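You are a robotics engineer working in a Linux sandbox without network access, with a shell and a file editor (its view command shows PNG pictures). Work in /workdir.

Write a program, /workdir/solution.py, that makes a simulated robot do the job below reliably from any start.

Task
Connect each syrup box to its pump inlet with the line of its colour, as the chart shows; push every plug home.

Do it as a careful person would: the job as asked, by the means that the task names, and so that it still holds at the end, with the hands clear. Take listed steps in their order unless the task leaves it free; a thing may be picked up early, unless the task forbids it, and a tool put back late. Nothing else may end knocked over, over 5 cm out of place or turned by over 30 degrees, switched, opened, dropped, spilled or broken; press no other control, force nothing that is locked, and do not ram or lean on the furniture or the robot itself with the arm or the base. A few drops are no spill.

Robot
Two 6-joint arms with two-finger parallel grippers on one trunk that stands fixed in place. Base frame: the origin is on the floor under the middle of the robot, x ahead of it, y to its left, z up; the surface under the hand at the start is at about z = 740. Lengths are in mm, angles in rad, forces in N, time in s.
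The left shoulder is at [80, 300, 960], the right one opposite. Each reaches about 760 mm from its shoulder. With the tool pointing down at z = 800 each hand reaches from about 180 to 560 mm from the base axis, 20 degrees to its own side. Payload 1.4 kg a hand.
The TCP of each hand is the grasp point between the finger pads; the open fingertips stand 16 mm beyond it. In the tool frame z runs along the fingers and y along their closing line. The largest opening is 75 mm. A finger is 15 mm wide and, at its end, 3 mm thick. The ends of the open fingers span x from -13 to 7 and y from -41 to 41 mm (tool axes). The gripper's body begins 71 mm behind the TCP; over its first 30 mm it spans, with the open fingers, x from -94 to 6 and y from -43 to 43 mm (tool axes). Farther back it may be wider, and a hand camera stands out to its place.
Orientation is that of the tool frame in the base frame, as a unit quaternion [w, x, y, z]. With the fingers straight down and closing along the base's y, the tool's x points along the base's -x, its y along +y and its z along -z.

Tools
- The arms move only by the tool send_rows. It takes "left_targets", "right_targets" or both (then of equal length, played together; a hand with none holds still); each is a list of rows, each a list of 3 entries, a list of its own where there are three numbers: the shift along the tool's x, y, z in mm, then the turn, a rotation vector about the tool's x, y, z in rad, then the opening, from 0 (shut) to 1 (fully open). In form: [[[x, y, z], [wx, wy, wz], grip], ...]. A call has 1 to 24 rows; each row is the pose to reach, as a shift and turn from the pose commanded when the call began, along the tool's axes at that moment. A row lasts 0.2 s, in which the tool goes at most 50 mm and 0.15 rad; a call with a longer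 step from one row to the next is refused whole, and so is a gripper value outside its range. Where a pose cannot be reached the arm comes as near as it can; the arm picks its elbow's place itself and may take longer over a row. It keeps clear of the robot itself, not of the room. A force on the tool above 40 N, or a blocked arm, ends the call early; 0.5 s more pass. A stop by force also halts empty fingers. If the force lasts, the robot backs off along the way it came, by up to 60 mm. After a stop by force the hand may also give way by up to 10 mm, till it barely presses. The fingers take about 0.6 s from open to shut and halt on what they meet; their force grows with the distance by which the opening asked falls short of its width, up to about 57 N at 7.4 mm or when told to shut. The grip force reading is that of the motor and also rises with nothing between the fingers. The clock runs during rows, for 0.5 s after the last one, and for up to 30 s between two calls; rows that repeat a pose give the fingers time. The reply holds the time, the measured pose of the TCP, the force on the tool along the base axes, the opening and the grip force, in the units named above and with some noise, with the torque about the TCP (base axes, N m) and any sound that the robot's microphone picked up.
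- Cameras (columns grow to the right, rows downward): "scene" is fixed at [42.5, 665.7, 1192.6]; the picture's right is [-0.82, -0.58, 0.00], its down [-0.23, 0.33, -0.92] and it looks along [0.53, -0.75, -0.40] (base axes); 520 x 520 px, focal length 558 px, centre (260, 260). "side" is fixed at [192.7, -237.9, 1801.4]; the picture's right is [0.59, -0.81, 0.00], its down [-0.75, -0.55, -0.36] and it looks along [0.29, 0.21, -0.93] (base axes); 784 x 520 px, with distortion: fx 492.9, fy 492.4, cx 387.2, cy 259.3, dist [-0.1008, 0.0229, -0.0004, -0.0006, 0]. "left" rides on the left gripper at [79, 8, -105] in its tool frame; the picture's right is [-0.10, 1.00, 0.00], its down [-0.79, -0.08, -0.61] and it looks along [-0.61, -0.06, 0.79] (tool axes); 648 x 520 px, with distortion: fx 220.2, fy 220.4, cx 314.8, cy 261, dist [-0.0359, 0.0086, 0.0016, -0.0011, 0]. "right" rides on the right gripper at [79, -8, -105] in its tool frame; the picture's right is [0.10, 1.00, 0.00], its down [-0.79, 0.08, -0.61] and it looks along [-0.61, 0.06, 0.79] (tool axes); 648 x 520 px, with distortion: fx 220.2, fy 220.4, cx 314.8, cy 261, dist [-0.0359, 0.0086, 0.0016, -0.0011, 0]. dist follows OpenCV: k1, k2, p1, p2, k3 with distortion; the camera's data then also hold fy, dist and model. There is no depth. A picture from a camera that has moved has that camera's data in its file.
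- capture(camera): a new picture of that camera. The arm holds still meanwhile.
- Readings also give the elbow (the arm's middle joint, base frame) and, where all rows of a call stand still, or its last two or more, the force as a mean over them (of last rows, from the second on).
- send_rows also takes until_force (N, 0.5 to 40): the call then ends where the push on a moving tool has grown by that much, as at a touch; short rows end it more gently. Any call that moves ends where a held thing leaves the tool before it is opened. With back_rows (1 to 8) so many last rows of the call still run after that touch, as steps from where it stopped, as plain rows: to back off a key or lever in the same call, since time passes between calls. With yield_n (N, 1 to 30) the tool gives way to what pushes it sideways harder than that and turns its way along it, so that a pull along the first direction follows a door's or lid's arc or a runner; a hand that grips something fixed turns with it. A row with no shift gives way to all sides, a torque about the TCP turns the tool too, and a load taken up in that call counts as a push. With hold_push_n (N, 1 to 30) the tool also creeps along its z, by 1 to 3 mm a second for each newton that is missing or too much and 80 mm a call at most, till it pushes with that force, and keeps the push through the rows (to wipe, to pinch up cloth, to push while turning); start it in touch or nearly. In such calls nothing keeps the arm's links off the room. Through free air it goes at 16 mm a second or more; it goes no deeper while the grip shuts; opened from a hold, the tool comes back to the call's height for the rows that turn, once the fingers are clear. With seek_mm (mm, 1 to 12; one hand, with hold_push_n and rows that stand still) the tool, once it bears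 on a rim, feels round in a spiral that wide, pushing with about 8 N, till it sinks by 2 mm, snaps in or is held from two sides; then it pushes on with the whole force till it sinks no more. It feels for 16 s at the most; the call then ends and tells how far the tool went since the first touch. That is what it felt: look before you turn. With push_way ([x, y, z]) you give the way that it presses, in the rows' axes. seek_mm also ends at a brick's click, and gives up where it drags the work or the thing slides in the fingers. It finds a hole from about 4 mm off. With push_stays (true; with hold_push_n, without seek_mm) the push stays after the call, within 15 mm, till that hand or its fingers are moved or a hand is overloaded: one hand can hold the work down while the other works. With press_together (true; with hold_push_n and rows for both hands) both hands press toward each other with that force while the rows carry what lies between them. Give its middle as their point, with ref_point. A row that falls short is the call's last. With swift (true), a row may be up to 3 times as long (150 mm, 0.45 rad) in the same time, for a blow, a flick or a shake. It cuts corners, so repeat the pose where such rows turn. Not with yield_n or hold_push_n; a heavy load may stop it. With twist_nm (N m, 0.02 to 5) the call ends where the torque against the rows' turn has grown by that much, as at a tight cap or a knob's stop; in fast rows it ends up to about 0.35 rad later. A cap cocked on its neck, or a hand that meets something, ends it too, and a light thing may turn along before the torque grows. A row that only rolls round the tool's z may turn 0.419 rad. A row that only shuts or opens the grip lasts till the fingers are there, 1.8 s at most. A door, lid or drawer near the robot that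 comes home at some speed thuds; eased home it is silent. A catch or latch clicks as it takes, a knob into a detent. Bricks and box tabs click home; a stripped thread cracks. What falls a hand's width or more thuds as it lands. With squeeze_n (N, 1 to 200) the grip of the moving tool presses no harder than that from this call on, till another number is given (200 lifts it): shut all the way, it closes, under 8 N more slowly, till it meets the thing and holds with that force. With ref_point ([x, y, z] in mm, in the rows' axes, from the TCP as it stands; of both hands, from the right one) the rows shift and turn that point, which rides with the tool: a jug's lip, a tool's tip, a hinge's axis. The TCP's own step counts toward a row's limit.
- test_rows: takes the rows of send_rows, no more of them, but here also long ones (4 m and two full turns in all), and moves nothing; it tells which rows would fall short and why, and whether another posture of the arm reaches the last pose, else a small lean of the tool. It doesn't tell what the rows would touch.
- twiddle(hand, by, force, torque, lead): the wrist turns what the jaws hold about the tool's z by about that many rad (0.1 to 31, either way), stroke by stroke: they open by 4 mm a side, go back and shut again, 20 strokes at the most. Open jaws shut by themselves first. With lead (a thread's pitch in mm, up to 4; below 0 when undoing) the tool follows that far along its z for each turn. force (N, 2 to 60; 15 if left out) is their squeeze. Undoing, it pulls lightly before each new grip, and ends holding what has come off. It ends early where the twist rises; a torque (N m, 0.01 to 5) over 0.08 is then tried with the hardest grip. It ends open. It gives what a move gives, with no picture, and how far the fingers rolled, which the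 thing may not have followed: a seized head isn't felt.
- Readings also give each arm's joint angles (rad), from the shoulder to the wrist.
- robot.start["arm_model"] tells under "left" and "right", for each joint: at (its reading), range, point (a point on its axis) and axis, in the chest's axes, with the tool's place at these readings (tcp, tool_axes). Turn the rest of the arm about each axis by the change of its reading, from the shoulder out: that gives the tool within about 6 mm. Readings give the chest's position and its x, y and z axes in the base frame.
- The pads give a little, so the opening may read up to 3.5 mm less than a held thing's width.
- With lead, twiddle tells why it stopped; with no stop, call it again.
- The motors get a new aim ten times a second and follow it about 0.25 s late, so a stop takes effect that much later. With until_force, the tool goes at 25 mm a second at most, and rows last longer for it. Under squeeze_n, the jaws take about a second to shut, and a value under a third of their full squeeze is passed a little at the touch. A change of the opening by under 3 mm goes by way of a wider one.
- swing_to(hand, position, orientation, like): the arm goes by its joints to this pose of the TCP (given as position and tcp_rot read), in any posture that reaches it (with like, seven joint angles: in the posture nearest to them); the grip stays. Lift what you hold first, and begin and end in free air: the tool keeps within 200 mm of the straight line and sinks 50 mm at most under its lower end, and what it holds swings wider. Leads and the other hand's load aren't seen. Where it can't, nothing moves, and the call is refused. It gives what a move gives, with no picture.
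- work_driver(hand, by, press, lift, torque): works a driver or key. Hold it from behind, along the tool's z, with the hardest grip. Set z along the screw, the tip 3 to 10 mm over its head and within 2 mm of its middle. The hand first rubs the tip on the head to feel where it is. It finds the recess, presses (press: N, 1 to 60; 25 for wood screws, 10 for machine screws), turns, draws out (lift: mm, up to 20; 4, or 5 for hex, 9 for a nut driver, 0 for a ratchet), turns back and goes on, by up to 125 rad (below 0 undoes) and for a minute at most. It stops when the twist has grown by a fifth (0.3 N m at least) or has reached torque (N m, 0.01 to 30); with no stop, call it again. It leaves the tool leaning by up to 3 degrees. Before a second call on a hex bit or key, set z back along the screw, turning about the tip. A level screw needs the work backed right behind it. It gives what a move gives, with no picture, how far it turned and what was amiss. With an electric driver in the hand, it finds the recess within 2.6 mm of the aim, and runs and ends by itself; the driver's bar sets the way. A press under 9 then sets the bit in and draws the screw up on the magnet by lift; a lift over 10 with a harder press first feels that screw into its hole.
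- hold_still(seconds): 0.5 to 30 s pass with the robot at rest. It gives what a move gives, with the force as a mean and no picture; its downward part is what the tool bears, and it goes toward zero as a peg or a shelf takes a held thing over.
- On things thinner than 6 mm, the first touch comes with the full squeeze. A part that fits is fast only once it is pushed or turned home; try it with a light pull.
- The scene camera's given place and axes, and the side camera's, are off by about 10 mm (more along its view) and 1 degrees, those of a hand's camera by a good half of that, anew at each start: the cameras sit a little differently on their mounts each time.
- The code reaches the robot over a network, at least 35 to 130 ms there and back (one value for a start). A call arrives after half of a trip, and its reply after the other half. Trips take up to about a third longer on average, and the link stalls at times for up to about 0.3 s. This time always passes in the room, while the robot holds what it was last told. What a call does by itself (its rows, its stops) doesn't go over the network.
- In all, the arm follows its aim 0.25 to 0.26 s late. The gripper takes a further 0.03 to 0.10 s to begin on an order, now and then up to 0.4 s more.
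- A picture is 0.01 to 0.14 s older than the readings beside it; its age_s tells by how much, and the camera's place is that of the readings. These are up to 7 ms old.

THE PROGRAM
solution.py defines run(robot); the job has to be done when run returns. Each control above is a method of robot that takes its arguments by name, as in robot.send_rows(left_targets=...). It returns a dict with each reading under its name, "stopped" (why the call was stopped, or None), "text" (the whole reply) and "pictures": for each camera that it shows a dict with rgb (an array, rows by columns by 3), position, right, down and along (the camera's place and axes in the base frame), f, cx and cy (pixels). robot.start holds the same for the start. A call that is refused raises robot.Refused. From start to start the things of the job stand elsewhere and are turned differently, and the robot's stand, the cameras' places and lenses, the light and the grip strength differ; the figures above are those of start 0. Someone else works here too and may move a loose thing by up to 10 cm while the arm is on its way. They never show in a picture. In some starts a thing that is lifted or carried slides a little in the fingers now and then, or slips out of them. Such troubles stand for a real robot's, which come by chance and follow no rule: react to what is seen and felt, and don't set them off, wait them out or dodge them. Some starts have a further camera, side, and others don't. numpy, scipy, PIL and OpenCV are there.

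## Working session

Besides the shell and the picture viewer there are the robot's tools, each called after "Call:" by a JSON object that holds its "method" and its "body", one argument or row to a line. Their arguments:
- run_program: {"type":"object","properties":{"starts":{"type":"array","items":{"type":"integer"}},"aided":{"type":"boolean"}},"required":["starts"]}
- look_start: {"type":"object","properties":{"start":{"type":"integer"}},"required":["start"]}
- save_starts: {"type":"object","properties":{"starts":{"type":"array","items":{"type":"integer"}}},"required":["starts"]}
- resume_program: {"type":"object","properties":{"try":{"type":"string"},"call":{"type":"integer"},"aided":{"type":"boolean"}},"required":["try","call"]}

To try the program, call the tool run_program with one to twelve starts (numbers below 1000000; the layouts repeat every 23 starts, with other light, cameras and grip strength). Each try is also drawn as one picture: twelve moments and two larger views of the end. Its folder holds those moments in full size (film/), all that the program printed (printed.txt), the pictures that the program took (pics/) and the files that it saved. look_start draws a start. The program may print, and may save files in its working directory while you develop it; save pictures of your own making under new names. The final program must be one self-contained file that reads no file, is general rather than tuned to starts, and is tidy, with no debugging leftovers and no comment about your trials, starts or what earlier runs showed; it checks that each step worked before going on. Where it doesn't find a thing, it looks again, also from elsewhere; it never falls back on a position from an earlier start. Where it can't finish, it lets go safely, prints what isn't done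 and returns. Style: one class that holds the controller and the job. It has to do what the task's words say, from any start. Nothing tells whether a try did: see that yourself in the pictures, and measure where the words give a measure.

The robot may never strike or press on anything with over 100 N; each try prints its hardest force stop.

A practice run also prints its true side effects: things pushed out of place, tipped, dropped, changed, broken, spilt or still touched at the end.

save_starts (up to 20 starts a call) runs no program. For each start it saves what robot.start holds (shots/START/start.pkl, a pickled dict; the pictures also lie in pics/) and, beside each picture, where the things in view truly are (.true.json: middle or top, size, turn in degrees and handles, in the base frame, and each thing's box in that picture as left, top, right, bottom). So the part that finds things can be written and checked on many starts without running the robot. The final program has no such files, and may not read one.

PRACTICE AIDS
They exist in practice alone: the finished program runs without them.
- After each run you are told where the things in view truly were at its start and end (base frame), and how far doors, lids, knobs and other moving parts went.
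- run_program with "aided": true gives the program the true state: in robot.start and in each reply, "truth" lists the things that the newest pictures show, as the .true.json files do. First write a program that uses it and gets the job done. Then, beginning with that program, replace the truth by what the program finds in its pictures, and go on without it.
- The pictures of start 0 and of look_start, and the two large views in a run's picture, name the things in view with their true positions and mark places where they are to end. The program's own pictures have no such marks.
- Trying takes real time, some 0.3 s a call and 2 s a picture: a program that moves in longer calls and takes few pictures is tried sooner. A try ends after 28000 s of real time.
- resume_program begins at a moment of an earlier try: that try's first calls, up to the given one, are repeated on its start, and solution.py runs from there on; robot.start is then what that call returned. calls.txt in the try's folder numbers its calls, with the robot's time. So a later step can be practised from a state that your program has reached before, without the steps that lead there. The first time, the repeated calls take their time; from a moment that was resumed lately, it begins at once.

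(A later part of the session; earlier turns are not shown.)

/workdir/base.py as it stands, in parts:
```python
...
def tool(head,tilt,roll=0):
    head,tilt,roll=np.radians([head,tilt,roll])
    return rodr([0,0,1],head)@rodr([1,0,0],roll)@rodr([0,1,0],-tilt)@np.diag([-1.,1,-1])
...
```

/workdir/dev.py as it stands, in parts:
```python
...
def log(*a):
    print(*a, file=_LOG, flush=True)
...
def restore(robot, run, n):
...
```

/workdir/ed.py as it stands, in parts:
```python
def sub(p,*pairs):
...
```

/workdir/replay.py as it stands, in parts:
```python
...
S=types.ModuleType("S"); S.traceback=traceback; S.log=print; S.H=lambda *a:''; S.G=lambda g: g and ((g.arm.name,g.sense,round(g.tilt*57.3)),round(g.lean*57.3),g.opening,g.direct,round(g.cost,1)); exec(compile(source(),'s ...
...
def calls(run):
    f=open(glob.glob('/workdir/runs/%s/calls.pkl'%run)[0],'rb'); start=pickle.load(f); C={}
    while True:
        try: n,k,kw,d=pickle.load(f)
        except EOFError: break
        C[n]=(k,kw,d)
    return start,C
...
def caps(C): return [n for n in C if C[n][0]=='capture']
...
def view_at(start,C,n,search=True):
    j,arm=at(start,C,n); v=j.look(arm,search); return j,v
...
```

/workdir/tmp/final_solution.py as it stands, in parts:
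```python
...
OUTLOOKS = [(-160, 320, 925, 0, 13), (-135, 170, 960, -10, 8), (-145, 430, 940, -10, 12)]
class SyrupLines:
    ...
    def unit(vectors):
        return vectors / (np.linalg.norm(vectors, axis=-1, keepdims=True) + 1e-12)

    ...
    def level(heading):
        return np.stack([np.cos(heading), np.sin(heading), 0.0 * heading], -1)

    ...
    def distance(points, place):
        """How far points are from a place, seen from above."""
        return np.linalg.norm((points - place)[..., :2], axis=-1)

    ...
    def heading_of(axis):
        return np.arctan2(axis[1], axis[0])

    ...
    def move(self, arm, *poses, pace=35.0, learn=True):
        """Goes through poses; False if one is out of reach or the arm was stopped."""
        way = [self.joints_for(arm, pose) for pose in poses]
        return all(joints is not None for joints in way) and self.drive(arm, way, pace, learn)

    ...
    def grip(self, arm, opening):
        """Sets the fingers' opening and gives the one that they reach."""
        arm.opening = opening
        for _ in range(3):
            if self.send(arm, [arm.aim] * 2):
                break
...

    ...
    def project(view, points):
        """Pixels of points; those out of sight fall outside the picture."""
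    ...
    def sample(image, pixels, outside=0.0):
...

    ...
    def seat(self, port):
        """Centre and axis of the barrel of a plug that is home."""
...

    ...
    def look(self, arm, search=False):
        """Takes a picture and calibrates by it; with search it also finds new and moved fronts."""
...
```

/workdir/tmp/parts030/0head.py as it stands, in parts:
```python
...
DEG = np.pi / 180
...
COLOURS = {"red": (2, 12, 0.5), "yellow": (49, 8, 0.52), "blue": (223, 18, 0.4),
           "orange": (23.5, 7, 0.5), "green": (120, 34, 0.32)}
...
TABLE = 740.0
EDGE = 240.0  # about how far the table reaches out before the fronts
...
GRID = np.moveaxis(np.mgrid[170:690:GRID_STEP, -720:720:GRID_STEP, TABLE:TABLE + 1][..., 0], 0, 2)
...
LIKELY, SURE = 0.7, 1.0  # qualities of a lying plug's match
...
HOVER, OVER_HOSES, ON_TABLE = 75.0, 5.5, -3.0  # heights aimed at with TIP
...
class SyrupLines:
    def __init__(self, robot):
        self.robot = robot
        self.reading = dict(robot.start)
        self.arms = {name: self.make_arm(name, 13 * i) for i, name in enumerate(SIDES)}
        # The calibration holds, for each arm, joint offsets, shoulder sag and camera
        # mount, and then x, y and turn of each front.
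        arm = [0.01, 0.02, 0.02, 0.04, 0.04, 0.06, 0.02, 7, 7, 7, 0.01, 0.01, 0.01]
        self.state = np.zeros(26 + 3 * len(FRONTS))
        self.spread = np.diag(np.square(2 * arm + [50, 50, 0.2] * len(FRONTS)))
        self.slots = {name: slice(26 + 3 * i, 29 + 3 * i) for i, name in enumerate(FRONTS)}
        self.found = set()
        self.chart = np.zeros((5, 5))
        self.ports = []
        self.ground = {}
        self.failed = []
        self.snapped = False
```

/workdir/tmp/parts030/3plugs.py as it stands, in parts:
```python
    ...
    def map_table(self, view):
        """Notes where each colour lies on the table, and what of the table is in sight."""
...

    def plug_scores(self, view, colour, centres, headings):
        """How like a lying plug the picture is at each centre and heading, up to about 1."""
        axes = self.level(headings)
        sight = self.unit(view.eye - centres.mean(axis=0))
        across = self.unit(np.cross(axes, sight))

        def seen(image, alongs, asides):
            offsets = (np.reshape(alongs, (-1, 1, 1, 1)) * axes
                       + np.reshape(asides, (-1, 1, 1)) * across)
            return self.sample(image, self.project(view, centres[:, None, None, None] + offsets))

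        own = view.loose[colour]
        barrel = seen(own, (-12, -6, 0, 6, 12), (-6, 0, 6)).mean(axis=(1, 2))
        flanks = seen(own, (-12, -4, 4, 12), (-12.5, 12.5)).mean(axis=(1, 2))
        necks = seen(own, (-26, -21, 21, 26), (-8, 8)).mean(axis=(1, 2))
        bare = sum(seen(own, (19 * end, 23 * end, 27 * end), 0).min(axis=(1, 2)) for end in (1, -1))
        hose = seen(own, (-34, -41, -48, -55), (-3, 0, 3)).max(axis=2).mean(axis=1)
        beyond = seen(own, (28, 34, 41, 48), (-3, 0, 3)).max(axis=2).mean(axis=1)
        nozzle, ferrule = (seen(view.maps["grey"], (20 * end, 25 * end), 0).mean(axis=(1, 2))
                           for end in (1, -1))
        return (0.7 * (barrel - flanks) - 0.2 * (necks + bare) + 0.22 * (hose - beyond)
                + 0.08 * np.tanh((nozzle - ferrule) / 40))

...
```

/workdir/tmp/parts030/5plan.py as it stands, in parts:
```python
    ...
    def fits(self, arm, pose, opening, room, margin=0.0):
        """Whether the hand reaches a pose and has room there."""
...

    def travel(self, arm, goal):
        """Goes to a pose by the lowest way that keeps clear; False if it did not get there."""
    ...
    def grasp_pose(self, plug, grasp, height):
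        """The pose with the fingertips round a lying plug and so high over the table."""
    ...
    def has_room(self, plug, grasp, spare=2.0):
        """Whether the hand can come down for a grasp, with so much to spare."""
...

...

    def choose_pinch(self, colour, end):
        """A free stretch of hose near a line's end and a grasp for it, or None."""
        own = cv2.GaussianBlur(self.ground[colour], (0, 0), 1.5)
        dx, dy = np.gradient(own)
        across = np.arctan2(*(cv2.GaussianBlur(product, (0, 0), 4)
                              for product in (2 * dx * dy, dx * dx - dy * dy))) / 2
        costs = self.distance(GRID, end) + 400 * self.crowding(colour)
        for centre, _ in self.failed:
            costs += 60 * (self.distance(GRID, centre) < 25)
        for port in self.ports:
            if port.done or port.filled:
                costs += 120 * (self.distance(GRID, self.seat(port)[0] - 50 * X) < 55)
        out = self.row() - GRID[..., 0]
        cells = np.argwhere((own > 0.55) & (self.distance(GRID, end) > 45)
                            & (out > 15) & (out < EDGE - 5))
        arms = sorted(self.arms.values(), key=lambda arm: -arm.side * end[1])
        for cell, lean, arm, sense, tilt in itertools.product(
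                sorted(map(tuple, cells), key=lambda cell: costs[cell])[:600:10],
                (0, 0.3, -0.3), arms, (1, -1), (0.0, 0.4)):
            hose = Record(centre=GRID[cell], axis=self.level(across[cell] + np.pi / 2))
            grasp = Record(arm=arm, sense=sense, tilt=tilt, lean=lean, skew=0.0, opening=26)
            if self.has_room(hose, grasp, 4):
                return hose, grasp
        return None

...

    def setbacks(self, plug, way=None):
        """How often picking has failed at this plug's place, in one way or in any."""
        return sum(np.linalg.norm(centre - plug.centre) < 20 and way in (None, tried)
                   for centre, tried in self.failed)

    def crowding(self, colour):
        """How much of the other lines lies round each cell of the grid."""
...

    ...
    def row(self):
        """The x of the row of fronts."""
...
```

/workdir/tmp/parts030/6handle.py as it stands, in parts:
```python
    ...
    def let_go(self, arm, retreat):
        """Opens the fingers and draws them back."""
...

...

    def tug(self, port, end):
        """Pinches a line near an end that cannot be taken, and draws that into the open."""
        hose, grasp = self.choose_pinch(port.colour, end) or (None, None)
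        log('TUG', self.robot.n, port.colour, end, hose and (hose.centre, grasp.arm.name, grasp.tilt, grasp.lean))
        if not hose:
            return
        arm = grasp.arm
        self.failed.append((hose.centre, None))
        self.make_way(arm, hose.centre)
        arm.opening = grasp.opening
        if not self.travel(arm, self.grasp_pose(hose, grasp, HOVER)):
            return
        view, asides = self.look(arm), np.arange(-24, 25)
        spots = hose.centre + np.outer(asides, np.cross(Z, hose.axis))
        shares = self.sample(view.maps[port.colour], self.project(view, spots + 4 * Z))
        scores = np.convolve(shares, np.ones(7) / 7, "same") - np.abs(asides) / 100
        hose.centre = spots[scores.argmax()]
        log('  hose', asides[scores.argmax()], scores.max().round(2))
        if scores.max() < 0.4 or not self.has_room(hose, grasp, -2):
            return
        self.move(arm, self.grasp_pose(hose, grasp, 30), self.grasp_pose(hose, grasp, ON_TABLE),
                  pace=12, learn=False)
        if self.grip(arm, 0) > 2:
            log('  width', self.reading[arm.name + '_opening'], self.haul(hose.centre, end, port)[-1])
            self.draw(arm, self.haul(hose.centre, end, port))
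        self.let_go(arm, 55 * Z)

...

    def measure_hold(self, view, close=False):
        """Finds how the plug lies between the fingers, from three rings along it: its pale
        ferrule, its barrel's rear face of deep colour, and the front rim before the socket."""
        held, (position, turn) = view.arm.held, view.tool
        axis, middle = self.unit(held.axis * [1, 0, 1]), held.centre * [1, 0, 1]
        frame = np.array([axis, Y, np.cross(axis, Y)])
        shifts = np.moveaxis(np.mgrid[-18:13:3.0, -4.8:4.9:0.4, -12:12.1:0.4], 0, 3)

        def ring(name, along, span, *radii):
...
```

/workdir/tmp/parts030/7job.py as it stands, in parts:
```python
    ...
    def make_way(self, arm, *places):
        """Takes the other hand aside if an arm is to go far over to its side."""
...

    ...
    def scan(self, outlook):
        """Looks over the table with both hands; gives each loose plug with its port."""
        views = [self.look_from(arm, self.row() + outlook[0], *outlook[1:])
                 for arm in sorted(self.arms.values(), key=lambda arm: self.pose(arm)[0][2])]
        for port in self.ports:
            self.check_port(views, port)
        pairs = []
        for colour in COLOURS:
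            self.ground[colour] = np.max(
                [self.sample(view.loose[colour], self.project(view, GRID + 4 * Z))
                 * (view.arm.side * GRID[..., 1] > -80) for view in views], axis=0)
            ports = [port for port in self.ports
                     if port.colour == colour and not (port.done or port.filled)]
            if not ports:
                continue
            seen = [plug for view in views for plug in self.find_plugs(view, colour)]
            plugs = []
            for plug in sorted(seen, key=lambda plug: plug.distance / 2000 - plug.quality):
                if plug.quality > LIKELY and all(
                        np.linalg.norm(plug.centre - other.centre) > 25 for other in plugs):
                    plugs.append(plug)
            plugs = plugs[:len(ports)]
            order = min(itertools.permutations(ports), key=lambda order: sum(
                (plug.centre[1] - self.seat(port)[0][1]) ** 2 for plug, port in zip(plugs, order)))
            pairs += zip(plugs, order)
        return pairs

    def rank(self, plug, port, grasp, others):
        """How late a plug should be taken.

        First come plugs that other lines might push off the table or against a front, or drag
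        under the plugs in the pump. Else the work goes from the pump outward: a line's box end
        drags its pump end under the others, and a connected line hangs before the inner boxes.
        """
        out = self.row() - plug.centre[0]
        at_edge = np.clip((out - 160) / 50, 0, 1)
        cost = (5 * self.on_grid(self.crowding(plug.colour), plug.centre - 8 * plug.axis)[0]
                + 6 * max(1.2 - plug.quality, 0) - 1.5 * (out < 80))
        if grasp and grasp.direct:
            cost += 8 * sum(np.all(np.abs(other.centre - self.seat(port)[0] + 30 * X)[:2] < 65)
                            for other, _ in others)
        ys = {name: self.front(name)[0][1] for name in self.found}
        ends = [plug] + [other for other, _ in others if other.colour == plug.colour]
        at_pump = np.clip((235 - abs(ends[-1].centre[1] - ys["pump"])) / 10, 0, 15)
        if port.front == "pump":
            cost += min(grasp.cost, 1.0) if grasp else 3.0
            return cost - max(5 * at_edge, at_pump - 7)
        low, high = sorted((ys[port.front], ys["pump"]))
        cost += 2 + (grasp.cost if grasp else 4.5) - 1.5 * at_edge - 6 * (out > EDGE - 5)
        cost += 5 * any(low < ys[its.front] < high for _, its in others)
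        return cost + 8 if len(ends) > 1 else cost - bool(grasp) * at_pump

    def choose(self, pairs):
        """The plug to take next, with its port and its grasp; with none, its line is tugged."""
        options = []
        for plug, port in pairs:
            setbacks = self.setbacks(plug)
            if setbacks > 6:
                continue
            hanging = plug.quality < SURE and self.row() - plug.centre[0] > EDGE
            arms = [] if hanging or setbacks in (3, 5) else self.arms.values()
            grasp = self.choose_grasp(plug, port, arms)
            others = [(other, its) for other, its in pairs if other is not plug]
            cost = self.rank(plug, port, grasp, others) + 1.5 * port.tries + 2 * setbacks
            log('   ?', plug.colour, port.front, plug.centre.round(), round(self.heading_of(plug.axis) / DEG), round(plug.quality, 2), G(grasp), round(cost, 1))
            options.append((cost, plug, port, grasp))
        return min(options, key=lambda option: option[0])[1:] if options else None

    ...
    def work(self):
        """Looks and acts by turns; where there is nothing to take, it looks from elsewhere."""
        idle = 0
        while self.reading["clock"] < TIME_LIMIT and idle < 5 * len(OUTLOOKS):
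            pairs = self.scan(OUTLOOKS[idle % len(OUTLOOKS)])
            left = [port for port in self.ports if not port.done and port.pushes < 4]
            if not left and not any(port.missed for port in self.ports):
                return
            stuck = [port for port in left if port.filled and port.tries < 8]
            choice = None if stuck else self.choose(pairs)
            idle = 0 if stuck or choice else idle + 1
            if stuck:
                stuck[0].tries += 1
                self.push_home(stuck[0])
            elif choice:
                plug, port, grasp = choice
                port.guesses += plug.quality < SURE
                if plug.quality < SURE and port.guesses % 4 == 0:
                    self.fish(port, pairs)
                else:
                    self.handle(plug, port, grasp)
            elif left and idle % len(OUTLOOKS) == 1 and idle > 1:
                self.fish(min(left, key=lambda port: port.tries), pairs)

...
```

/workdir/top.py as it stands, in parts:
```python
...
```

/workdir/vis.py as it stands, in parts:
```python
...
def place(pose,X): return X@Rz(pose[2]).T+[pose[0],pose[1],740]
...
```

View /workdir/tmp/a.jpg

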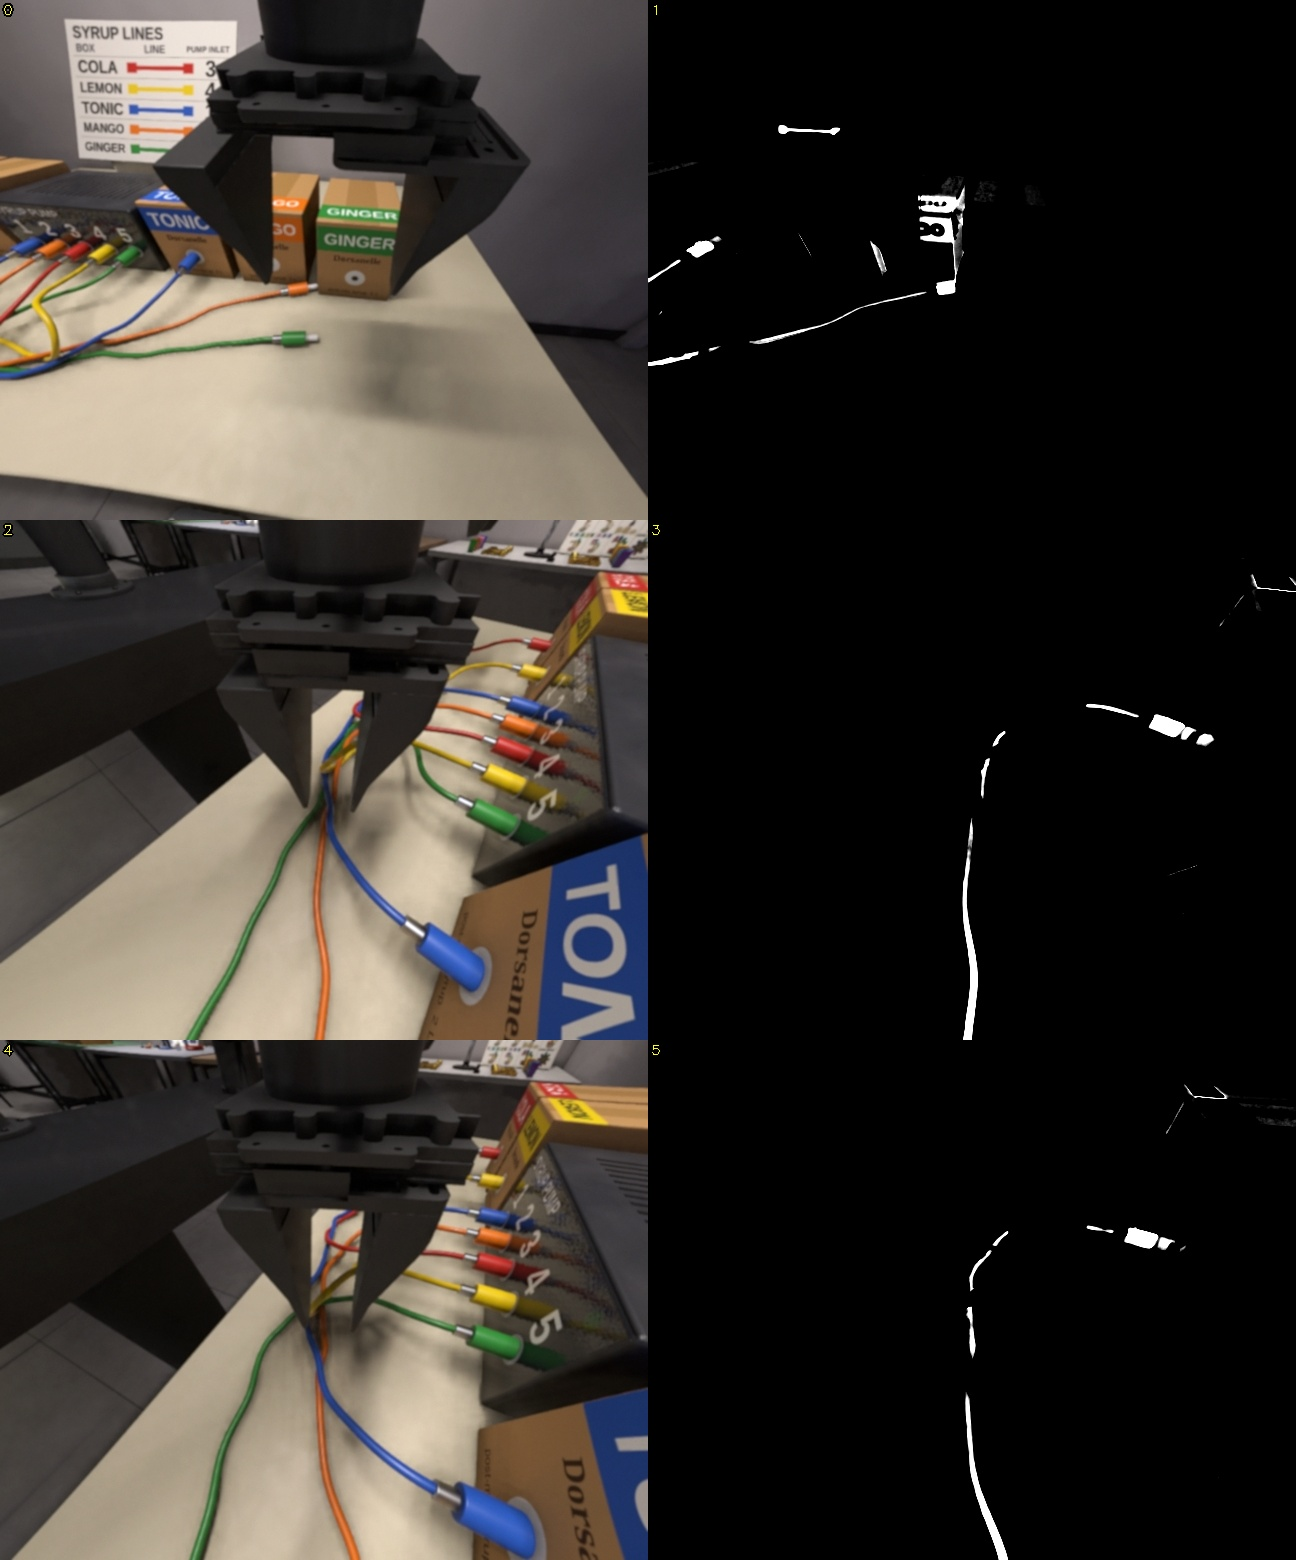

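```bash
cd /workdir && cat > /tmp/p.py <<'EOF'
from ed import sub
sub('5plan.py', ('    def choose_pinch(self', '    def setbacks(self'), '''    def hangs(self, place):
        return self.row() - place[0] > EDGE

    def choose_pinch(self, colour, end, arms):
        """A free stretch of hose near a line's end and a grasp for it, or None."""
        own = cv2.GaussianBlur(self.ground[colour], (0, 0), 1.5)
        dx, dy = np.gradient(own)
        across = np.arctan2(*(cv2.GaussianBlur(product, (0, 0), 4)
                              for product in (2 * dx * dy, dx * dx - dy * dy))) / 2
        weights = (2, 0.3, 0) if self.hangs(end) else (1, 1, 0)  # what hangs seems to lie aside
        costs = np.linalg.norm((GRID - end) * weights, axis=2) + 400 * self.crowding(colour)
        for centre in self.pinches:
            costs += (15 if self.hangs(end) else 60) * (self.distance(GRID, centre) < 25)
        for port in self.ports:
            if port.done or port.filled:
                costs += 120 * (self.distance(GRID, self.seat(port)[0] - 50 * X) < 55)
        out = self.row() - GRID[..., 0]
        cells = np.argwhere((own > np.maximum(0.25, 0.85 * cv2.dilate(own, np.ones((5, 5)))))
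                            & (self.hangs(end) | (self.distance(GRID, end) > 45))
                            & (out > 15) & (out < EDGE))
        for cell in sorted(map(tuple, cells), key=lambda cell: costs[cell])[:500:10]:
            hose = Record(centre=GRID[cell], axis=self.level(across[cell] + np.pi / 2))
            for (lean, skew), arm, sense, tilt in itertools.product(
                    ((0, 0), (0.3, 0), (-0.3, 0), (0, 0.5), (0, -0.5)),
                    sorted(arms, key=lambda arm: -arm.side * hose.centre[1]),
                    (-1, 1), (0.0, 0.4, -0.3)):
                grasp = Record(arm=arm, sense=sense, tilt=tilt, lean=lean, skew=skew,
                               opening=26 + 12 * abs(skew))
                if self.has_room(hose, grasp, 3):
                    return hose, grasp
        return None

    def haul(self, pinch, end, port):
        """Corners of the way, counted from a pinch, that brings a line's end into the open."""
        middle = self.row() - 130
        if self.hangs(end):  # it is lifted over the other lines, and laid well back from the edge
            aside = 200 * np.sign(self.seat(port)[0][1] - pinch[1]) * Y
            top = (middle - pinch[0]) * X + 210 * Z
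            return [40 * Z, top, top + aside, top + aside + 30 * X - 180 * Z]
        beyond_end = np.linalg.norm(pinch - end) > 130 or abs(middle - end[0]) < 45
        goal = pinch + 60 * beyond_end * self.unit(pinch - end) + (middle - end[0]) * X
        return [20 * Z, [np.clip(goal[0], middle - 70, middle + 60), goal[1], TABLE + 28] - pinch]

''')
sub('6handle.py', ('    def tug(self', '    def measure_hold(self'), '''    def find_pinch(self, colour, end):
        """Goes over a line, looking closer each time; gives the place and grasp, or None."""
        arms, last = self.arms.values(), np.zeros(3)
        for looks in range(4):
            hose, grasp = self.choose_pinch(colour, end, arms) or (None, None)
            log('  pinch', self.robot.n, hose and (hose.centre, round(self.heading_of(grasp.sense * hose.axis) / DEG), grasp.arm.name, grasp.tilt, grasp.lean, grasp.skew))
            if not hose:
                break
            self.make_way(grasp.arm, hose.centre)
            grasp.arm.opening = grasp.opening
            if not self.travel(grasp.arm, self.grasp_pose(hose, grasp, HOVER)):
                break
            if looks == 3 or np.linalg.norm(hose.centre - last) < 30:
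                return hose, grasp
            arms, last, view = [grasp.arm], hose.centre, self.look(grasp.arm)
            self.map_table(view)
            self.ground = {line: self.hoses(view, line) * (self.distance(GRID, last) < 90)
                           for line in COLOURS}
        self.pinches.append(hose.centre if hose else last)
        return None

    def tug(self, port, end):
        """Pinches a line near an end that cannot be taken, and draws that into the open."""
        log('TUG', self.robot.n, port.colour, end)
        hose, grasp = self.find_pinch(port.colour, end) or (None, None)
        if not hose:
            return
        arm, corners = grasp.arm, self.haul(hose.centre, end, port)
        self.pinches.append(hose.centre)
        self.make_way(arm, hose.centre + corners[-1])
        if self.move(arm, *(self.grasp_pose(hose, grasp, height) for height in (30, ON_TABLE)),
                     pace=12, learn=False) and self.grip(arm, 0) > 2:
            log('  width', self.reading[arm.name + '_opening'], corners[-1])
            self.draw(arm, corners)
        self.let_go(arm, 55 * Z)

    def draw(self, arm, corners):
        """Draws a pinched hose toward each corner, no further than it follows, and lays it down.

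        The higher the hand goes, the more it leans toward its shoulder.
        """
        start, turn = self.pose(arm)
        for corner in corners:
            here = self.pose(arm)[0] - start
            for shift in np.linspace(here, corner, int(np.linalg.norm(corner - here) / 20) + 2)[1:]:
                hinge = self.unit(np.cross(start + shift - arm.points[0], Z))
                poses = [(start + shift, self.turn(lean * hinge) @ turn)
                         for lean in max(shift[2] - 60, 0) / 250 + np.arange(0, 0.8, 0.1)]
                pose = next((pose for pose in poses if self.fits(arm, pose, 26, -3)), None)
                if not (pose and self.move(arm, pose, pace=20, learn=False)
                        and np.linalg.norm(self.pose(arm)[0] - pose[0]) < 15):
                    log('  held back', shift, pose and self.pose(arm)[0] - pose[0])
                    break
        position, turn = self.pose(arm)
        low = np.r_[position[:2], start[2] + 15], turn
        if self.fits(arm, low, 26, -3):
            self.move(arm, low, pace=15, learn=False)

''')
sub('3plugs.py','''    def plug_scores(self''','''    def hoses(self, view, colour):
        """How much of a line a picture shows on each cell of the grid."""
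        return self.sample(view.loose[colour], self.project(view, GRID + 4 * Z))

    def plug_scores(self''')
sub('7job.py','''            self.ground[colour] = np.max(
                [self.sample(view.loose[colour], self.project(view, GRID + 4 * Z))
                 * (view.arm.side * GRID[..., 1] > -80) for view in views], axis=0)
''','''            self.ground[colour] = np.max([self.hoses(view, colour) * (
                view.arm.side * GRID[..., 1] > -80) for view in views], axis=0)
''','plug.quality < SURE and self.row() - plug.centre[0] > EDGE','plug.quality < SURE and self.hangs(plug.centre)')
sub('0head.py','        self.failed = []\n','        self.failed = []\n        self.pinches = []\n')
EOF
python3 /tmp/p.py; cat t_near.py; cat > t_pinch.py <<'EOF'
from replay import *
import re,time
for run in sys.argv[1:]:
  s,C=calls(run); cs=caps(C)
  for n,col,e in re.findall(r'^TUG (\d+) (\w+) \[([^\]]*)\]',open(glob.glob('runs/'+run)[0]+'/log.txt').read(),re.M)[:3]:
    n=int(n); end=np.array(e.split(),float); vs=[]
    for c in [c for c in cs if c<=n][-2:]:
        j,v=view_at(s,C,c); j.map_table(v); vs.append(v)
    j.ground={k:np.max([j.hoses(v,k)*(v.arm.side*S.GRID[...,1]>-80) for v in vs],0) for k in S.COLOURS}
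    t=time.time(); r=j.choose_pinch(col,end,j.arms.values())
    f=lambda r:r and (r[0].centre[:2],round(j.heading_of(r[1].sense*r[0].axis)/S.DEG),r[1].arm.name,r[1].tilt,r[1].lean,r[1].skew)
    print(run,n,col,end[:2].round(),f(r),'%.1fs'%(time.time()-t),end=' ')
    j,v=view_at(s,C,min(c for c in cs if c>n)); j.map_table(v); last=v.tool[0]
    j.ground={k:j.hoses(v,k)*(j.distance(S.GRID,last)<90) for k in S.COLOURS}
    print('| close from',last[:2].round(),f(j.choose_pinch(col,end,[v.arm])))
EOF
python3 t_pinch.py 030_start6924 030_start6918 030_start6915 030_start6902 030_start6914 029_start4623 029_start4647 027_start2572 023_start48 019_start64 027_start2448 027_start2523 026_start61
```

```text
from replay import *
import time
def state(run,n):
    st,C=calls(run); two=[k for k in caps(C) if k<=n][-2:]
    vs={}
    for k in two:
        jj,v=view_at(st,C,k); jj.map_table(v); vs[v.arm.name]=v
    j=jj; j.ground={}
    for v in vs.values(): v.arm=j.arms[v.arm.name]
    j.look_from=lambda arm,*a: vs[arm.name]
    return j,j.scan(S.OUTLOOKS[0])
if __name__=='__main__':
  for n in map(int,sys.argv[2:]):
    j,pairs=state(sys.argv[1],n); j.failed=[]
    print(n,'pump',j.state[j.slots['pump']],[(p.colour,p.front[:1]) for p in j.ports if not p.done])
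    t=time.time(); c=j.choose(pairs); print('->',c[0].colour,c[1].front,'%.1fs'%(time.time()-t))
030_start6924 567 blue [268. -96.] (array([294., 148.]), -33, 'left', 0.0, 0, 0) 0.0s | close from [402. 101.] (array([332., 150.]), -13, 'right', 0.4, 0, 0)
030_start6924 583 blue [270. -96.] (array([294., 150.]), -33, 'left', 0.0, 0, 0) 0.0s | close from [322. 137.] (array([308., 160.]), 163, 'right', 0.0, 0, 0)
030_start6924 600 blue [270. -96.] (array([294., 150.]), -33, 'left', 0.0, 0, 0) 0.0s | close from [374. 116.] (array([300., 160.]), 157, 'right', 0.0, 0, 0)
030_start6918 489 green [211. 226.] (array([238., 108.]), -20, 'left', -0.3, 0, 0) 0.0s | close from [232. 113.] (array([238., 114.]), 30, 'right', 0.0, 0.3, 0)
030_start6918 516 green [210. 136.] (array([238., 110.]), -7, 'left', -0.3, 0, 0) 0.0s | close from [238. 107.] (array([238., 116.]), 30, 'right', 0.0, 0.3, 0)
030_start6918 530 green [210. 227.] (array([236., 108.]), -22, 'left', -0.3, 0, 0) 0.0s | close from [314. 128.] (array([236., 112.]), -154, 'left', 0.0, 0, 0)
030_start6915 394 orange [ 487. -259.] (array([ 472., -216.]), 115, 'right', -0.3, -0.3, 0) 0.1s | close from [386. -67.] (array([ 434., -138.]), 134, 'right', -0.3, 0, 0)
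030_start6915 401 orange [ 487. -259.] (array([ 472., -216.]), 115, 'right', -0.3, -0.3, 0) 0.1s | close from [376. -42.] (array([382., -74.]), -58, 'right', 0.0, 0, 0)
030_start6915 488 orange [ 487. -259.] (array([ 472., -216.]), 115, 'right', -0.3, -0.3, 0) 0.1s | close from [374. -37.] (array([382., -76.]), -60, 'right', 0.0, 0, 0)
030_start6902 260 yellow [520. 367.] (array([514., 322.]), -105, 'left', 0.0, 0.3, 0) 0.0s | close from [485. 322.] (array([514., 322.]), -102, 'left', 0.0, 0.3, 0)
030_start6914 334 red [281. -56.] (array([318., -44.]), 12, 'right', 0.0, 0, 0) 0.0s | close from [330. -47.] (array([318., -48.]), -11, 'right', 0.0, 0, 0)
029_start4623 460 green [ 526. -356.] (array([ 496., -304.]), -53, 'right', 0.4, 0.3, 0) 0.0s | close from [ 467. -315.] (array([ 496., -304.]), -52, 'right', 0.4, 0.3, 0)
029_start4647 448 green [ 512. -159.] (array([504., -18.]), 113, 'right', 0.0, -0.3, 0) 2.1s | close from [472. -32.] (array([494.,  -2.]), -54, 'right', 0.4, 0.3, 0)
029_start4647 456 green [ 512. -159.] (array([380.,  70.]), -17, 'left', 0.0, 0, 0) 1.9s | close from [377.  70.] (array([382.,  76.]), -14, 'right', 0.0, 0, 0)
029_start4647 490 green [ 522. -126.] (array([506., -20.]), 111, 'right', 0.0, -0.3, 0) 2.2s | close from [403.  57.] (array([480.,  20.]), -55, 'right', 0.4, 0.3, 0)
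027_start2572 443 red [461.  72.] (array([432.,  14.]), -141, 'left', 0.0, 0, 0) 0.0s | close from [434.  22.] (array([440.,  -4.]), -159, 'left', -0.3, 0, 0)
027_start2572 487 red [462.  86.] (array([422.,   6.]), -145, 'left', 0.0, 0, 0) 0.0s | close from [416.   3.] (array([428.,  -4.]), -154, 'left', 0.0, 0, 0)
027_start2572 530 red [ 348. -126.] (array([ 410., -130.]), 21, 'right', 0.0, 0, 0) 0.0s | close from [ 411. -133.] (array([ 408., -132.]), 23, 'right', 0.0, 0, 0)
023_start48 340 yellow [534. 254.] (array([524., 184.]), 74, 'left', 0.4, -0.3, 0) 0.6s | close from [500. 206.] (array([526., 200.]), 73, 'left', 0.4, -0.3, 0)
023_start48 477 red [522. 129.] (array([408.,  38.]), -150, 'left', 0.0, 0, 0) 0.0s | close from [405.  36.] (array([396.,  60.]), -144, 'left', 0.0, 0, 0)
023_start48 484 red [522. 129.] (array([408.,  40.]), -148, 'left', 0.0, 0, 0) 0.0s | close from [380.  77.] (array([400.,  58.]), -147, 'left', 0.0, 0, 0)
019_start64 381 yellow [429.  65.] (array([356., -96.]), 81, 'right', 0.0, 0, 0) 0.0s | close from [365. -81.] (array([ 348., -112.]), -117, 'left', 0.4, 0, 0)
019_start64 396 yellow [437.  45.] (array([ 360., -112.]), -90, 'right', -0.3, 0, 0) 0.0s | close from [ 368. -105.] (array([ 354., -110.]), -115, 'left', 0.4, 0, 0)
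019_start64 475 yellow [437.  45.] (array([342., -72.]), -83, 'right', -0.3, 0, 0) 0.0s | close from [358. -37.] (array([354., -40.]), -138, 'left', 0.0, 0, 0)
027_start2448 394 yellow [493. 265.] (array([466., 114.]), -108, 'left', 0.0, 0.3, 0) 0.6s | close from [443. 119.] (array([468., 118.]), -111, 'left', 0.0, 0.3, 0)
027_start2523 333 yellow [513. 446.] (array([508., 400.]), -107, 'left', -0.3, 0.3, 0) 0.0s | close from [472. 387.] (array([508., 400.]), -104, 'left', -0.3, 0.3, 0)
026_start61 458 green [222. 168.] (array([262.,  98.]), -38, 'left', 0.0, 0, 0) 0.0s | close from [278.  91.] (array([262., 100.]), -16, 'left', -0.3, 0, 0)
```

```bash
cd /workdir && cat > /tmp/q.py <<'EOF'
import glob,re,numpy as np
for d in sorted(glob.glob('runs/0[123]*')):
    if d[5:8] not in ('018','019','020','023','027','029','030'): continue
    L=open(d+'/log.txt').read()
    m=re.search(r'^(\[\[.*?\]\])',L,re.M); row=np.median(np.array(eval(m.group(1)))[:,0])
    seq={}
    for c,f,x,y,q in re.findall(r'\? (\w+) (\w+) \[\s*(-?\d+)\.\s+(-?\d+)\..*?\] -?\d+ ([\d.]+)',L):
        if f!='pump' and float(q)>1: seq.setdefault(c,[]).append(int(row-int(x)))
    for c,s in seq.items():
        if max(s)>208: print(d[5:],int(d[14:])%23,c,s)
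EOF
python3 /tmp/q.py
```

```text
018_start25 2 blue [210, 211, 211, 213, 213]
018_start34 11 blue [224, 232]
018_start40 17 blue [210, 211]
018_start41 18 red [131, 132, 131, 130, 131, 154, 216, 216, 198, 147, 147]
018_start41 18 blue [222, 224, 224]
018_start46 0 blue [215, 217]
018_start50 4 blue [224, 226]
018_start56 10 blue [224, 226]
019_start29 6 blue [230, 222, 219, 217, 216, 215, 234]
019_start31 8 blue [207, 209, 209, 211, 210, 210]
019_start32 9 blue [219, 219]
019_start32 9 green [174, 173, 174, 211, 219, 219, 219]
019_start37 14 blue [201, 201, 201, 202, 202, 201, 202, 208, 218, 221, 221, 224, 224, 224, 226]
019_start38 15 blue [203, 203, 203, 205, 211, 48, 93, 93, 95]
019_start64 18 blue [222, 223, 224, 224]
020_start110 18 blue [221, 222, 222, 222, 223, 221, 221]
020_start110 18 green [159, 159, 159, 159, 161, 164, 223, 213, 210, 210, 192]
020_start51 5 blue [207, 209, 209, 210, 208, 208]
020_start57 11 blue [224, 229, 227, 227, 227, 227]
020_start60 14 red [118, 117, 117, 117, 124, 122, 122, 122, 188, 210]
020_start60 14 blue [201, 201, 201, 202, 202, 202, 202, 203, 204, 202, 202, 209, 211, 211, 210]
020_start63 17 blue [209, 211, 211, 213, 213, 213]
020_start68 22 green [171, 171, 171, 205, 209, 210, 208, 208, 195, 194, 127]
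020_start69 0 blue [214, 215, 218, 217, 217, 218]
020_start73 4 blue [226, 227, 227, 227, 227]
020_start87 18 red [129, 129, 129, 131, 142, 156, 154, 126, 66, 65, 66, 67, 216, 169]
020_start87 18 blue [220, 222, 222, 223, 223, 223, 222, 222, 224]
020_start87 18 green [158, 158, 158, 159, 158, 163, 162, 171, 215, 214, 215, 109]
023_start48 2 blue [209, 210, 211, 213, 213, 214]
023_start52 6 blue [230, 229, 229, 228, 230, 228]
023_start54 8 blue [207, 208, 211, 210, 211, 211]
023_start55 9 blue [219, 224, 226, 226, 225, 226, 226]
023_start61 15 blue [203, 204, 205, 207, 208, 242]
023_start65 19 green [155, 155, 156, 156, 157, 185, 175, 172, 141, 216]
023_start79 10 blue [224, 226, 224, 223, 223]
027_start2302 2 blue [209, 210, 212, 213, 213, 213]
027_start2338 15 blue [203, 204, 206, 207, 207, 210, 214]
027_start2352 6 blue [230, 228, 230, 229, 228, 229]
027_start2400 8 blue [210, 211, 212, 211, 211, 211]
027_start2424 9 blue [218, 219, 221, 221, 220, 220, 220]
027_start2448 10 blue [225, 227, 225, 225, 225, 223]
027_start2547 17 blue [210, 212, 213, 214, 214, 215]
029_start4623 0 blue [214, 215, 215, 214, 213]
029_start4696 4 blue [222, 222, 222, 222, 223, 222]
029_start4720 5 blue [208, 208, 209, 210, 207, 207]
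029_start4749 11 blue [225, 231, 231, 232, 232, 231]
029_start4775 14 red [117, 117, 118, 119, 120, 125, 129, 129, 229, 258, 114, 119, 97, 97, 125, 125, 116, 90, 86, 138, 136, 135]
029_start4802 18 blue [222, 223, 223, 223, 223, 226, 229, 230, 230, 230]
029_start4802 18 green [160, 160, 160, 160, 160, 152, 212, 237, 172]
029_start4851 21 green [176, 175, 176, 176, 201, 176, 177, 209]
030_start6900 0 blue [214, 218, 219, 221, 221, 221, 219, 223, 223, 223]
030_start6900 0 orange [79, 81, 159, 159, 171, 172, 179, 224, 225]
030_start6902 2 blue [209, 210, 210, 212, 212, 212, 211]
030_start6911 11 blue [224, 231, 230, 230, 230, 230]
030_start6914 14 green [158, 158, 160, 162, 165, 166, 167, 168, 169, 169, 170, 216, 208, 234, 234]
030_start6915 15 blue [203, 204, 204, 205, 206, 263]
030_start6918 18 blue [224, 224, 224, 223, 223, 220]
030_start6924 1 blue [204, 204, 204, 204, 205, 206, 222]
030_start6924 1 orange [97, 96, 95, 105, 104, 102, 101, 194, 195, 220, 187]
```

```bash
cd /workdir && cat > /tmp/p.py <<'EOF'
from ed import sub
sub('5plan.py','''            hose = Record(centre=GRID[cell], axis=self.level(across[cell] + np.pi / 2))
            for (lean, skew), arm, sense, tilt in itertools.product(
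                    ((0, 0), (0.3, 0), (-0.3, 0), (0, 0.5), (0, -0.5)),
                    sorted(arms, key=lambda arm: -arm.side * hose.centre[1]),
                    (-1, 1), (0.0, 0.4, -0.3)):
''','''            hose = Record(centre=GRID[cell], axis=self.level(headings[cell]))
            for (lean, skew), arm, sense, tilt in itertools.product(
                    ((0, 0), (0.3, 0), (-0.3, 0), (0, 0.5), (0, -0.5)),
                    sorted(arms, key=lambda arm: -arm.side * hose.centre[1]),
                    (1, -1), (0.0, 0.4, -0.3)):
''','''        across = np.arctan2(*(cv2.GaussianBlur(product, (0, 0), 4)
                              for product in (2 * dx * dy, dx * dx - dy * dy))) / 2
''','''        headings = np.arctan2(*(cv2.GaussianBlur(product, (0, 0), 4)
                                for product in (-2 * dx * dy, dy * dy - dx * dx))) / 2
''')
sub('7job.py','''            cost += 8 * sum(np.all(np.abs(other.centre - self.seat(port)[0] + 30 * X)[:2] < 65)
                            for other, _ in others)
''','''            for before, aside, _ in (self.seat(port)[0] - other.centre for other, _ in others):
                cost += (abs(aside) < 65) * np.interp(before, (50, 110), (8, 0))
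''','idle < 5 * len(OUTLOOKS)','idle < 8 * len(OUTLOOKS)')
EOF
python3 /tmp/p.py; python3 t_pinch.py 030_start6924 030_start6918 030_start6915 030_start6902; python3 - <<'EOF'
from replay import *
for r,ns in (('030_start6924',(280,555,567)),('030_start6918',(443,489))):
    s,C=calls(r); cs=caps(C); print([[c for c in cs if c<=n][-3:] for n in ns])
EOF
cat > e14.py <<'EOF'
def run(robot):
    r,j=restore(robot,'030_start6918',489)
    try:
        global TIME_LIMIT
        TIME_LIMIT=j.reading['clock']+260
        j.work()
    except Exception: log(traceback.format_exc())
    log('END',j.reading['clock'],[(p.colour,p.front) for p in j.ports if not p.done])
EOF
./mk.sh e14.py
```

```text
030_start6924 567 blue [268. -96.] (array([294., 148.]), -33, 'left', 0.0, 0, 0) 0.0s | close from [402. 101.] (array([332., 150.]), -13, 'right', 0.4, 0, 0)
030_start6924 583 blue [270. -96.] (array([294., 150.]), -33, 'left', 0.0, 0, 0) 0.0s | close from [322. 137.] (array([308., 160.]), 163, 'right', 0.0, 0, 0)
030_start6924 600 blue [270. -96.] (array([294., 150.]), -33, 'left', 0.0, 0, 0) 0.0s | close from [374. 116.] (array([300., 160.]), 157, 'right', 0.0, 0, 0)
030_start6918 489 green [211. 226.] (array([238., 108.]), -20, 'left', -0.3, 0, 0) 0.0s | close from [232. 113.] (array([238., 114.]), 30, 'right', 0.0, 0.3, 0)
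030_start6918 516 green [210. 136.] (array([238., 110.]), -7, 'left', -0.3, 0, 0) 0.0s | close from [238. 107.] (array([238., 116.]), 30, 'right', 0.0, 0.3, 0)
030_start6918 530 green [210. 227.] (array([236., 108.]), -22, 'left', -0.3, 0, 0) 0.0s | close from [314. 128.] (array([236., 112.]), 26, 'left', -0.3, 0, 0)
030_start6915 394 orange [ 487. -259.] (array([ 472., -216.]), 115, 'right', -0.3, -0.3, 0) 0.1s | close from [386. -67.] (array([ 434., -138.]), 134, 'right', -0.3, 0, 0)
030_start6915 401 orange [ 487. -259.] (array([ 472., -216.]), 115, 'right', -0.3, -0.3, 0) 0.1s | close from [376. -42.] (array([382., -74.]), -58, 'right', 0.0, 0, 0)
030_start6915 488 orange [ 487. -259.] (array([ 472., -216.]), 115, 'right', -0.3, -0.3, 0) 0.1s | close from [374. -37.] (array([382., -76.]), -60, 'right', 0.0, 0, 0)
030_start6902 260 yellow [520. 367.] (array([514., 322.]), -105, 'left', 0.0, 0.3, 0) 0.1s | close from [485. 322.] (array([514., 322.]), -102, 'left', 0.0, 0.3, 0)
[[267, 278, 280], [531, 553, 555], [563, 565, 567]]
[[404, 441, 443], [485, 487, 489]]
```

Call:
{"method": "resume_program", "body": {
  "try": "030_start6918",
  "call": 489
}}

```text
start 6918: the program ran to its end; ended at 993 s after 161 calls; force stops 2, the hardest at 40 N; side effects: none; picture: runs/031_start6918/film.png
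truly, at the start (base frame, mm): red line middle [376.0, -122.0, 746.0]; red plug middle [357.0, 178.0, 750.0], turned -3.0 degrees; red plug middle [395.0, -423.0, 749.0], turned -178.0 degrees; yellow line middle [453.0, -104.0, 744.0]; yellow plug middle [460.0, 198.0, 749.0], turned -1.0 degrees; yellow plug middle [443.0, -406.0, 749.0], turned 178.0 degrees; blue line middle [286.0, -64.0, 744.0]; blue plug middle [293.0, 238.0, 749.0], turned 6.0 degrees; blue plug middle [280.0, -366.0, 749.0], turned 1.0 degrees; orange line middle [415.0, 49.0, 744.0]; orange plug middle [429.0, 351.0, 749.0], turned -4.0 degrees; orange plug middle [438.0, -249.0, 749.0], turned -165.0 degrees; green line middle [360.0, -26.0, 745.0]; green plug middle [387.0, 274.0, 749.0], turned 173.0 degrees; green plug middle [341.0, -326.0, 749.0], turned -5.0 degrees; tonic syrup box middle [570.0, -185.0, 807.0], turned -90.0 degrees
truly, at the end (base frame, mm): red line middle [371.0, 133.0, 772.0]; red plug middle [481.0, 339.0, 785.0], turned -87.0 degrees; red plug middle [483.0, 12.0, 785.0], turned -91.0 degrees; yellow line middle [402.0, 174.0, 758.0]; yellow plug middle [483.0, 210.0, 785.0], turned 88.0 degrees; yellow plug middle [483.0, -34.0, 785.0], turned 105.0 degrees; blue line middle [344.0, -66.0, 758.0]; blue plug middle [483.0, 104.0, 785.0], turned -87.0 degrees; blue plug middle [483.0, -185.0, 785.0], turned 91.0 degrees; orange line middle [358.0, -111.0, 757.0]; orange plug middle [483.0, 58.0, 785.0], turned 71.0 degrees; orange plug middle [483.0, -310.0, 785.0], turned -91.0 degrees; green line middle [314.0, 44.0, 727.0]; green plug middle [483.0, -79.0, 785.0], turned 89.0 degrees; green plug middle [228.0, 53.0, 525.0], turned -77.0 degrees;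 ginger syrup box middle [555.0, -458.0, 807.0], turned -101.0 degrees
```

```bash
cd /workdir && cut -c1-170 runs/031_start6918/log.txt | head -70; python3 top.py 031_start6918 0 900; ls runs/031_start6918/film
```

```text
   ? green green [210. 227. 749.] 86 0.72 None 1.9
TUG 501 green [210.3  227.09 749.03]
  pinch 501 (array([236., 108., 740.]), -23, 'left', -0.3, 0, 0)
  pinch 503 (array([236., 112., 740.]), 20, 'left', -0.3, 0, 0)
  width 4.5 [ 139.68 -200.     30.  ]
  held back [108.16 -89.15 206.87] [ -0.86  12.5  -11.51]
  held back [ 136.73 -188.79   45.03] [ 7.3  11.51 12.24]
   ? green green [382.  42. 749.] 112 0.74 ('right', 1, 42) lean0 sk-26 o39 direct 0.9 -7.2
HANDLE 546 818.1 green green ('right', 1, 42) lean0 sk-26 o39 direct 0.9
 look_for 549 0.2 []
  hoses 13.0
  cover 0.22
  clasp 553 ('right', 1, 42) lean0 sk-26 o33 direct 0.9 5.5 [ 2.45 -0.87  1.61] width 3.4
 PICK FAILED
TUG 572 green [210. 184. 740.]
  pinch 572 (array([236.,  58., 740.]), -17, 'left', -0.3, 0, 0)
  pinch 574 (array([236.,  62., 740.]), 22, 'left', -0.3, 0, 0)
  width 5.0 [ 139.8 -200.    30. ]
  held back [106.28 -33.16 203.3 ] [ -1.52   9.88 -11.2 ]
  held back [112.85 -64.07 154.69] [-5.19 14.76 -7.48]
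TUG 613 green [214. 180. 740.]
  pinch 613 (array([238.,  54., 740.]), -13, 'left', -0.3, 0, 0)
  pinch 615 (array([236.,  58., 740.]), 28, 'left', -0.3, 0, 0)
  width 4.9 [ 139.78 -200.     30.  ]
  held back [105.93 -32.53 201.1 ] [ -4.16  10.4  -13.02]
  held back [110.54 -63.18 151.6 ] [-5.4  13.67 -9.84]
END 992.8 [('green', 'green')]
00_0s.png
01_40s.png
02_77s.png
03_113s.png
04_160s.png
05_222s.png
06_350s.png
07_484s.png
08_630s.png
09_737s.png
10_865s.png
11_993s.png
```

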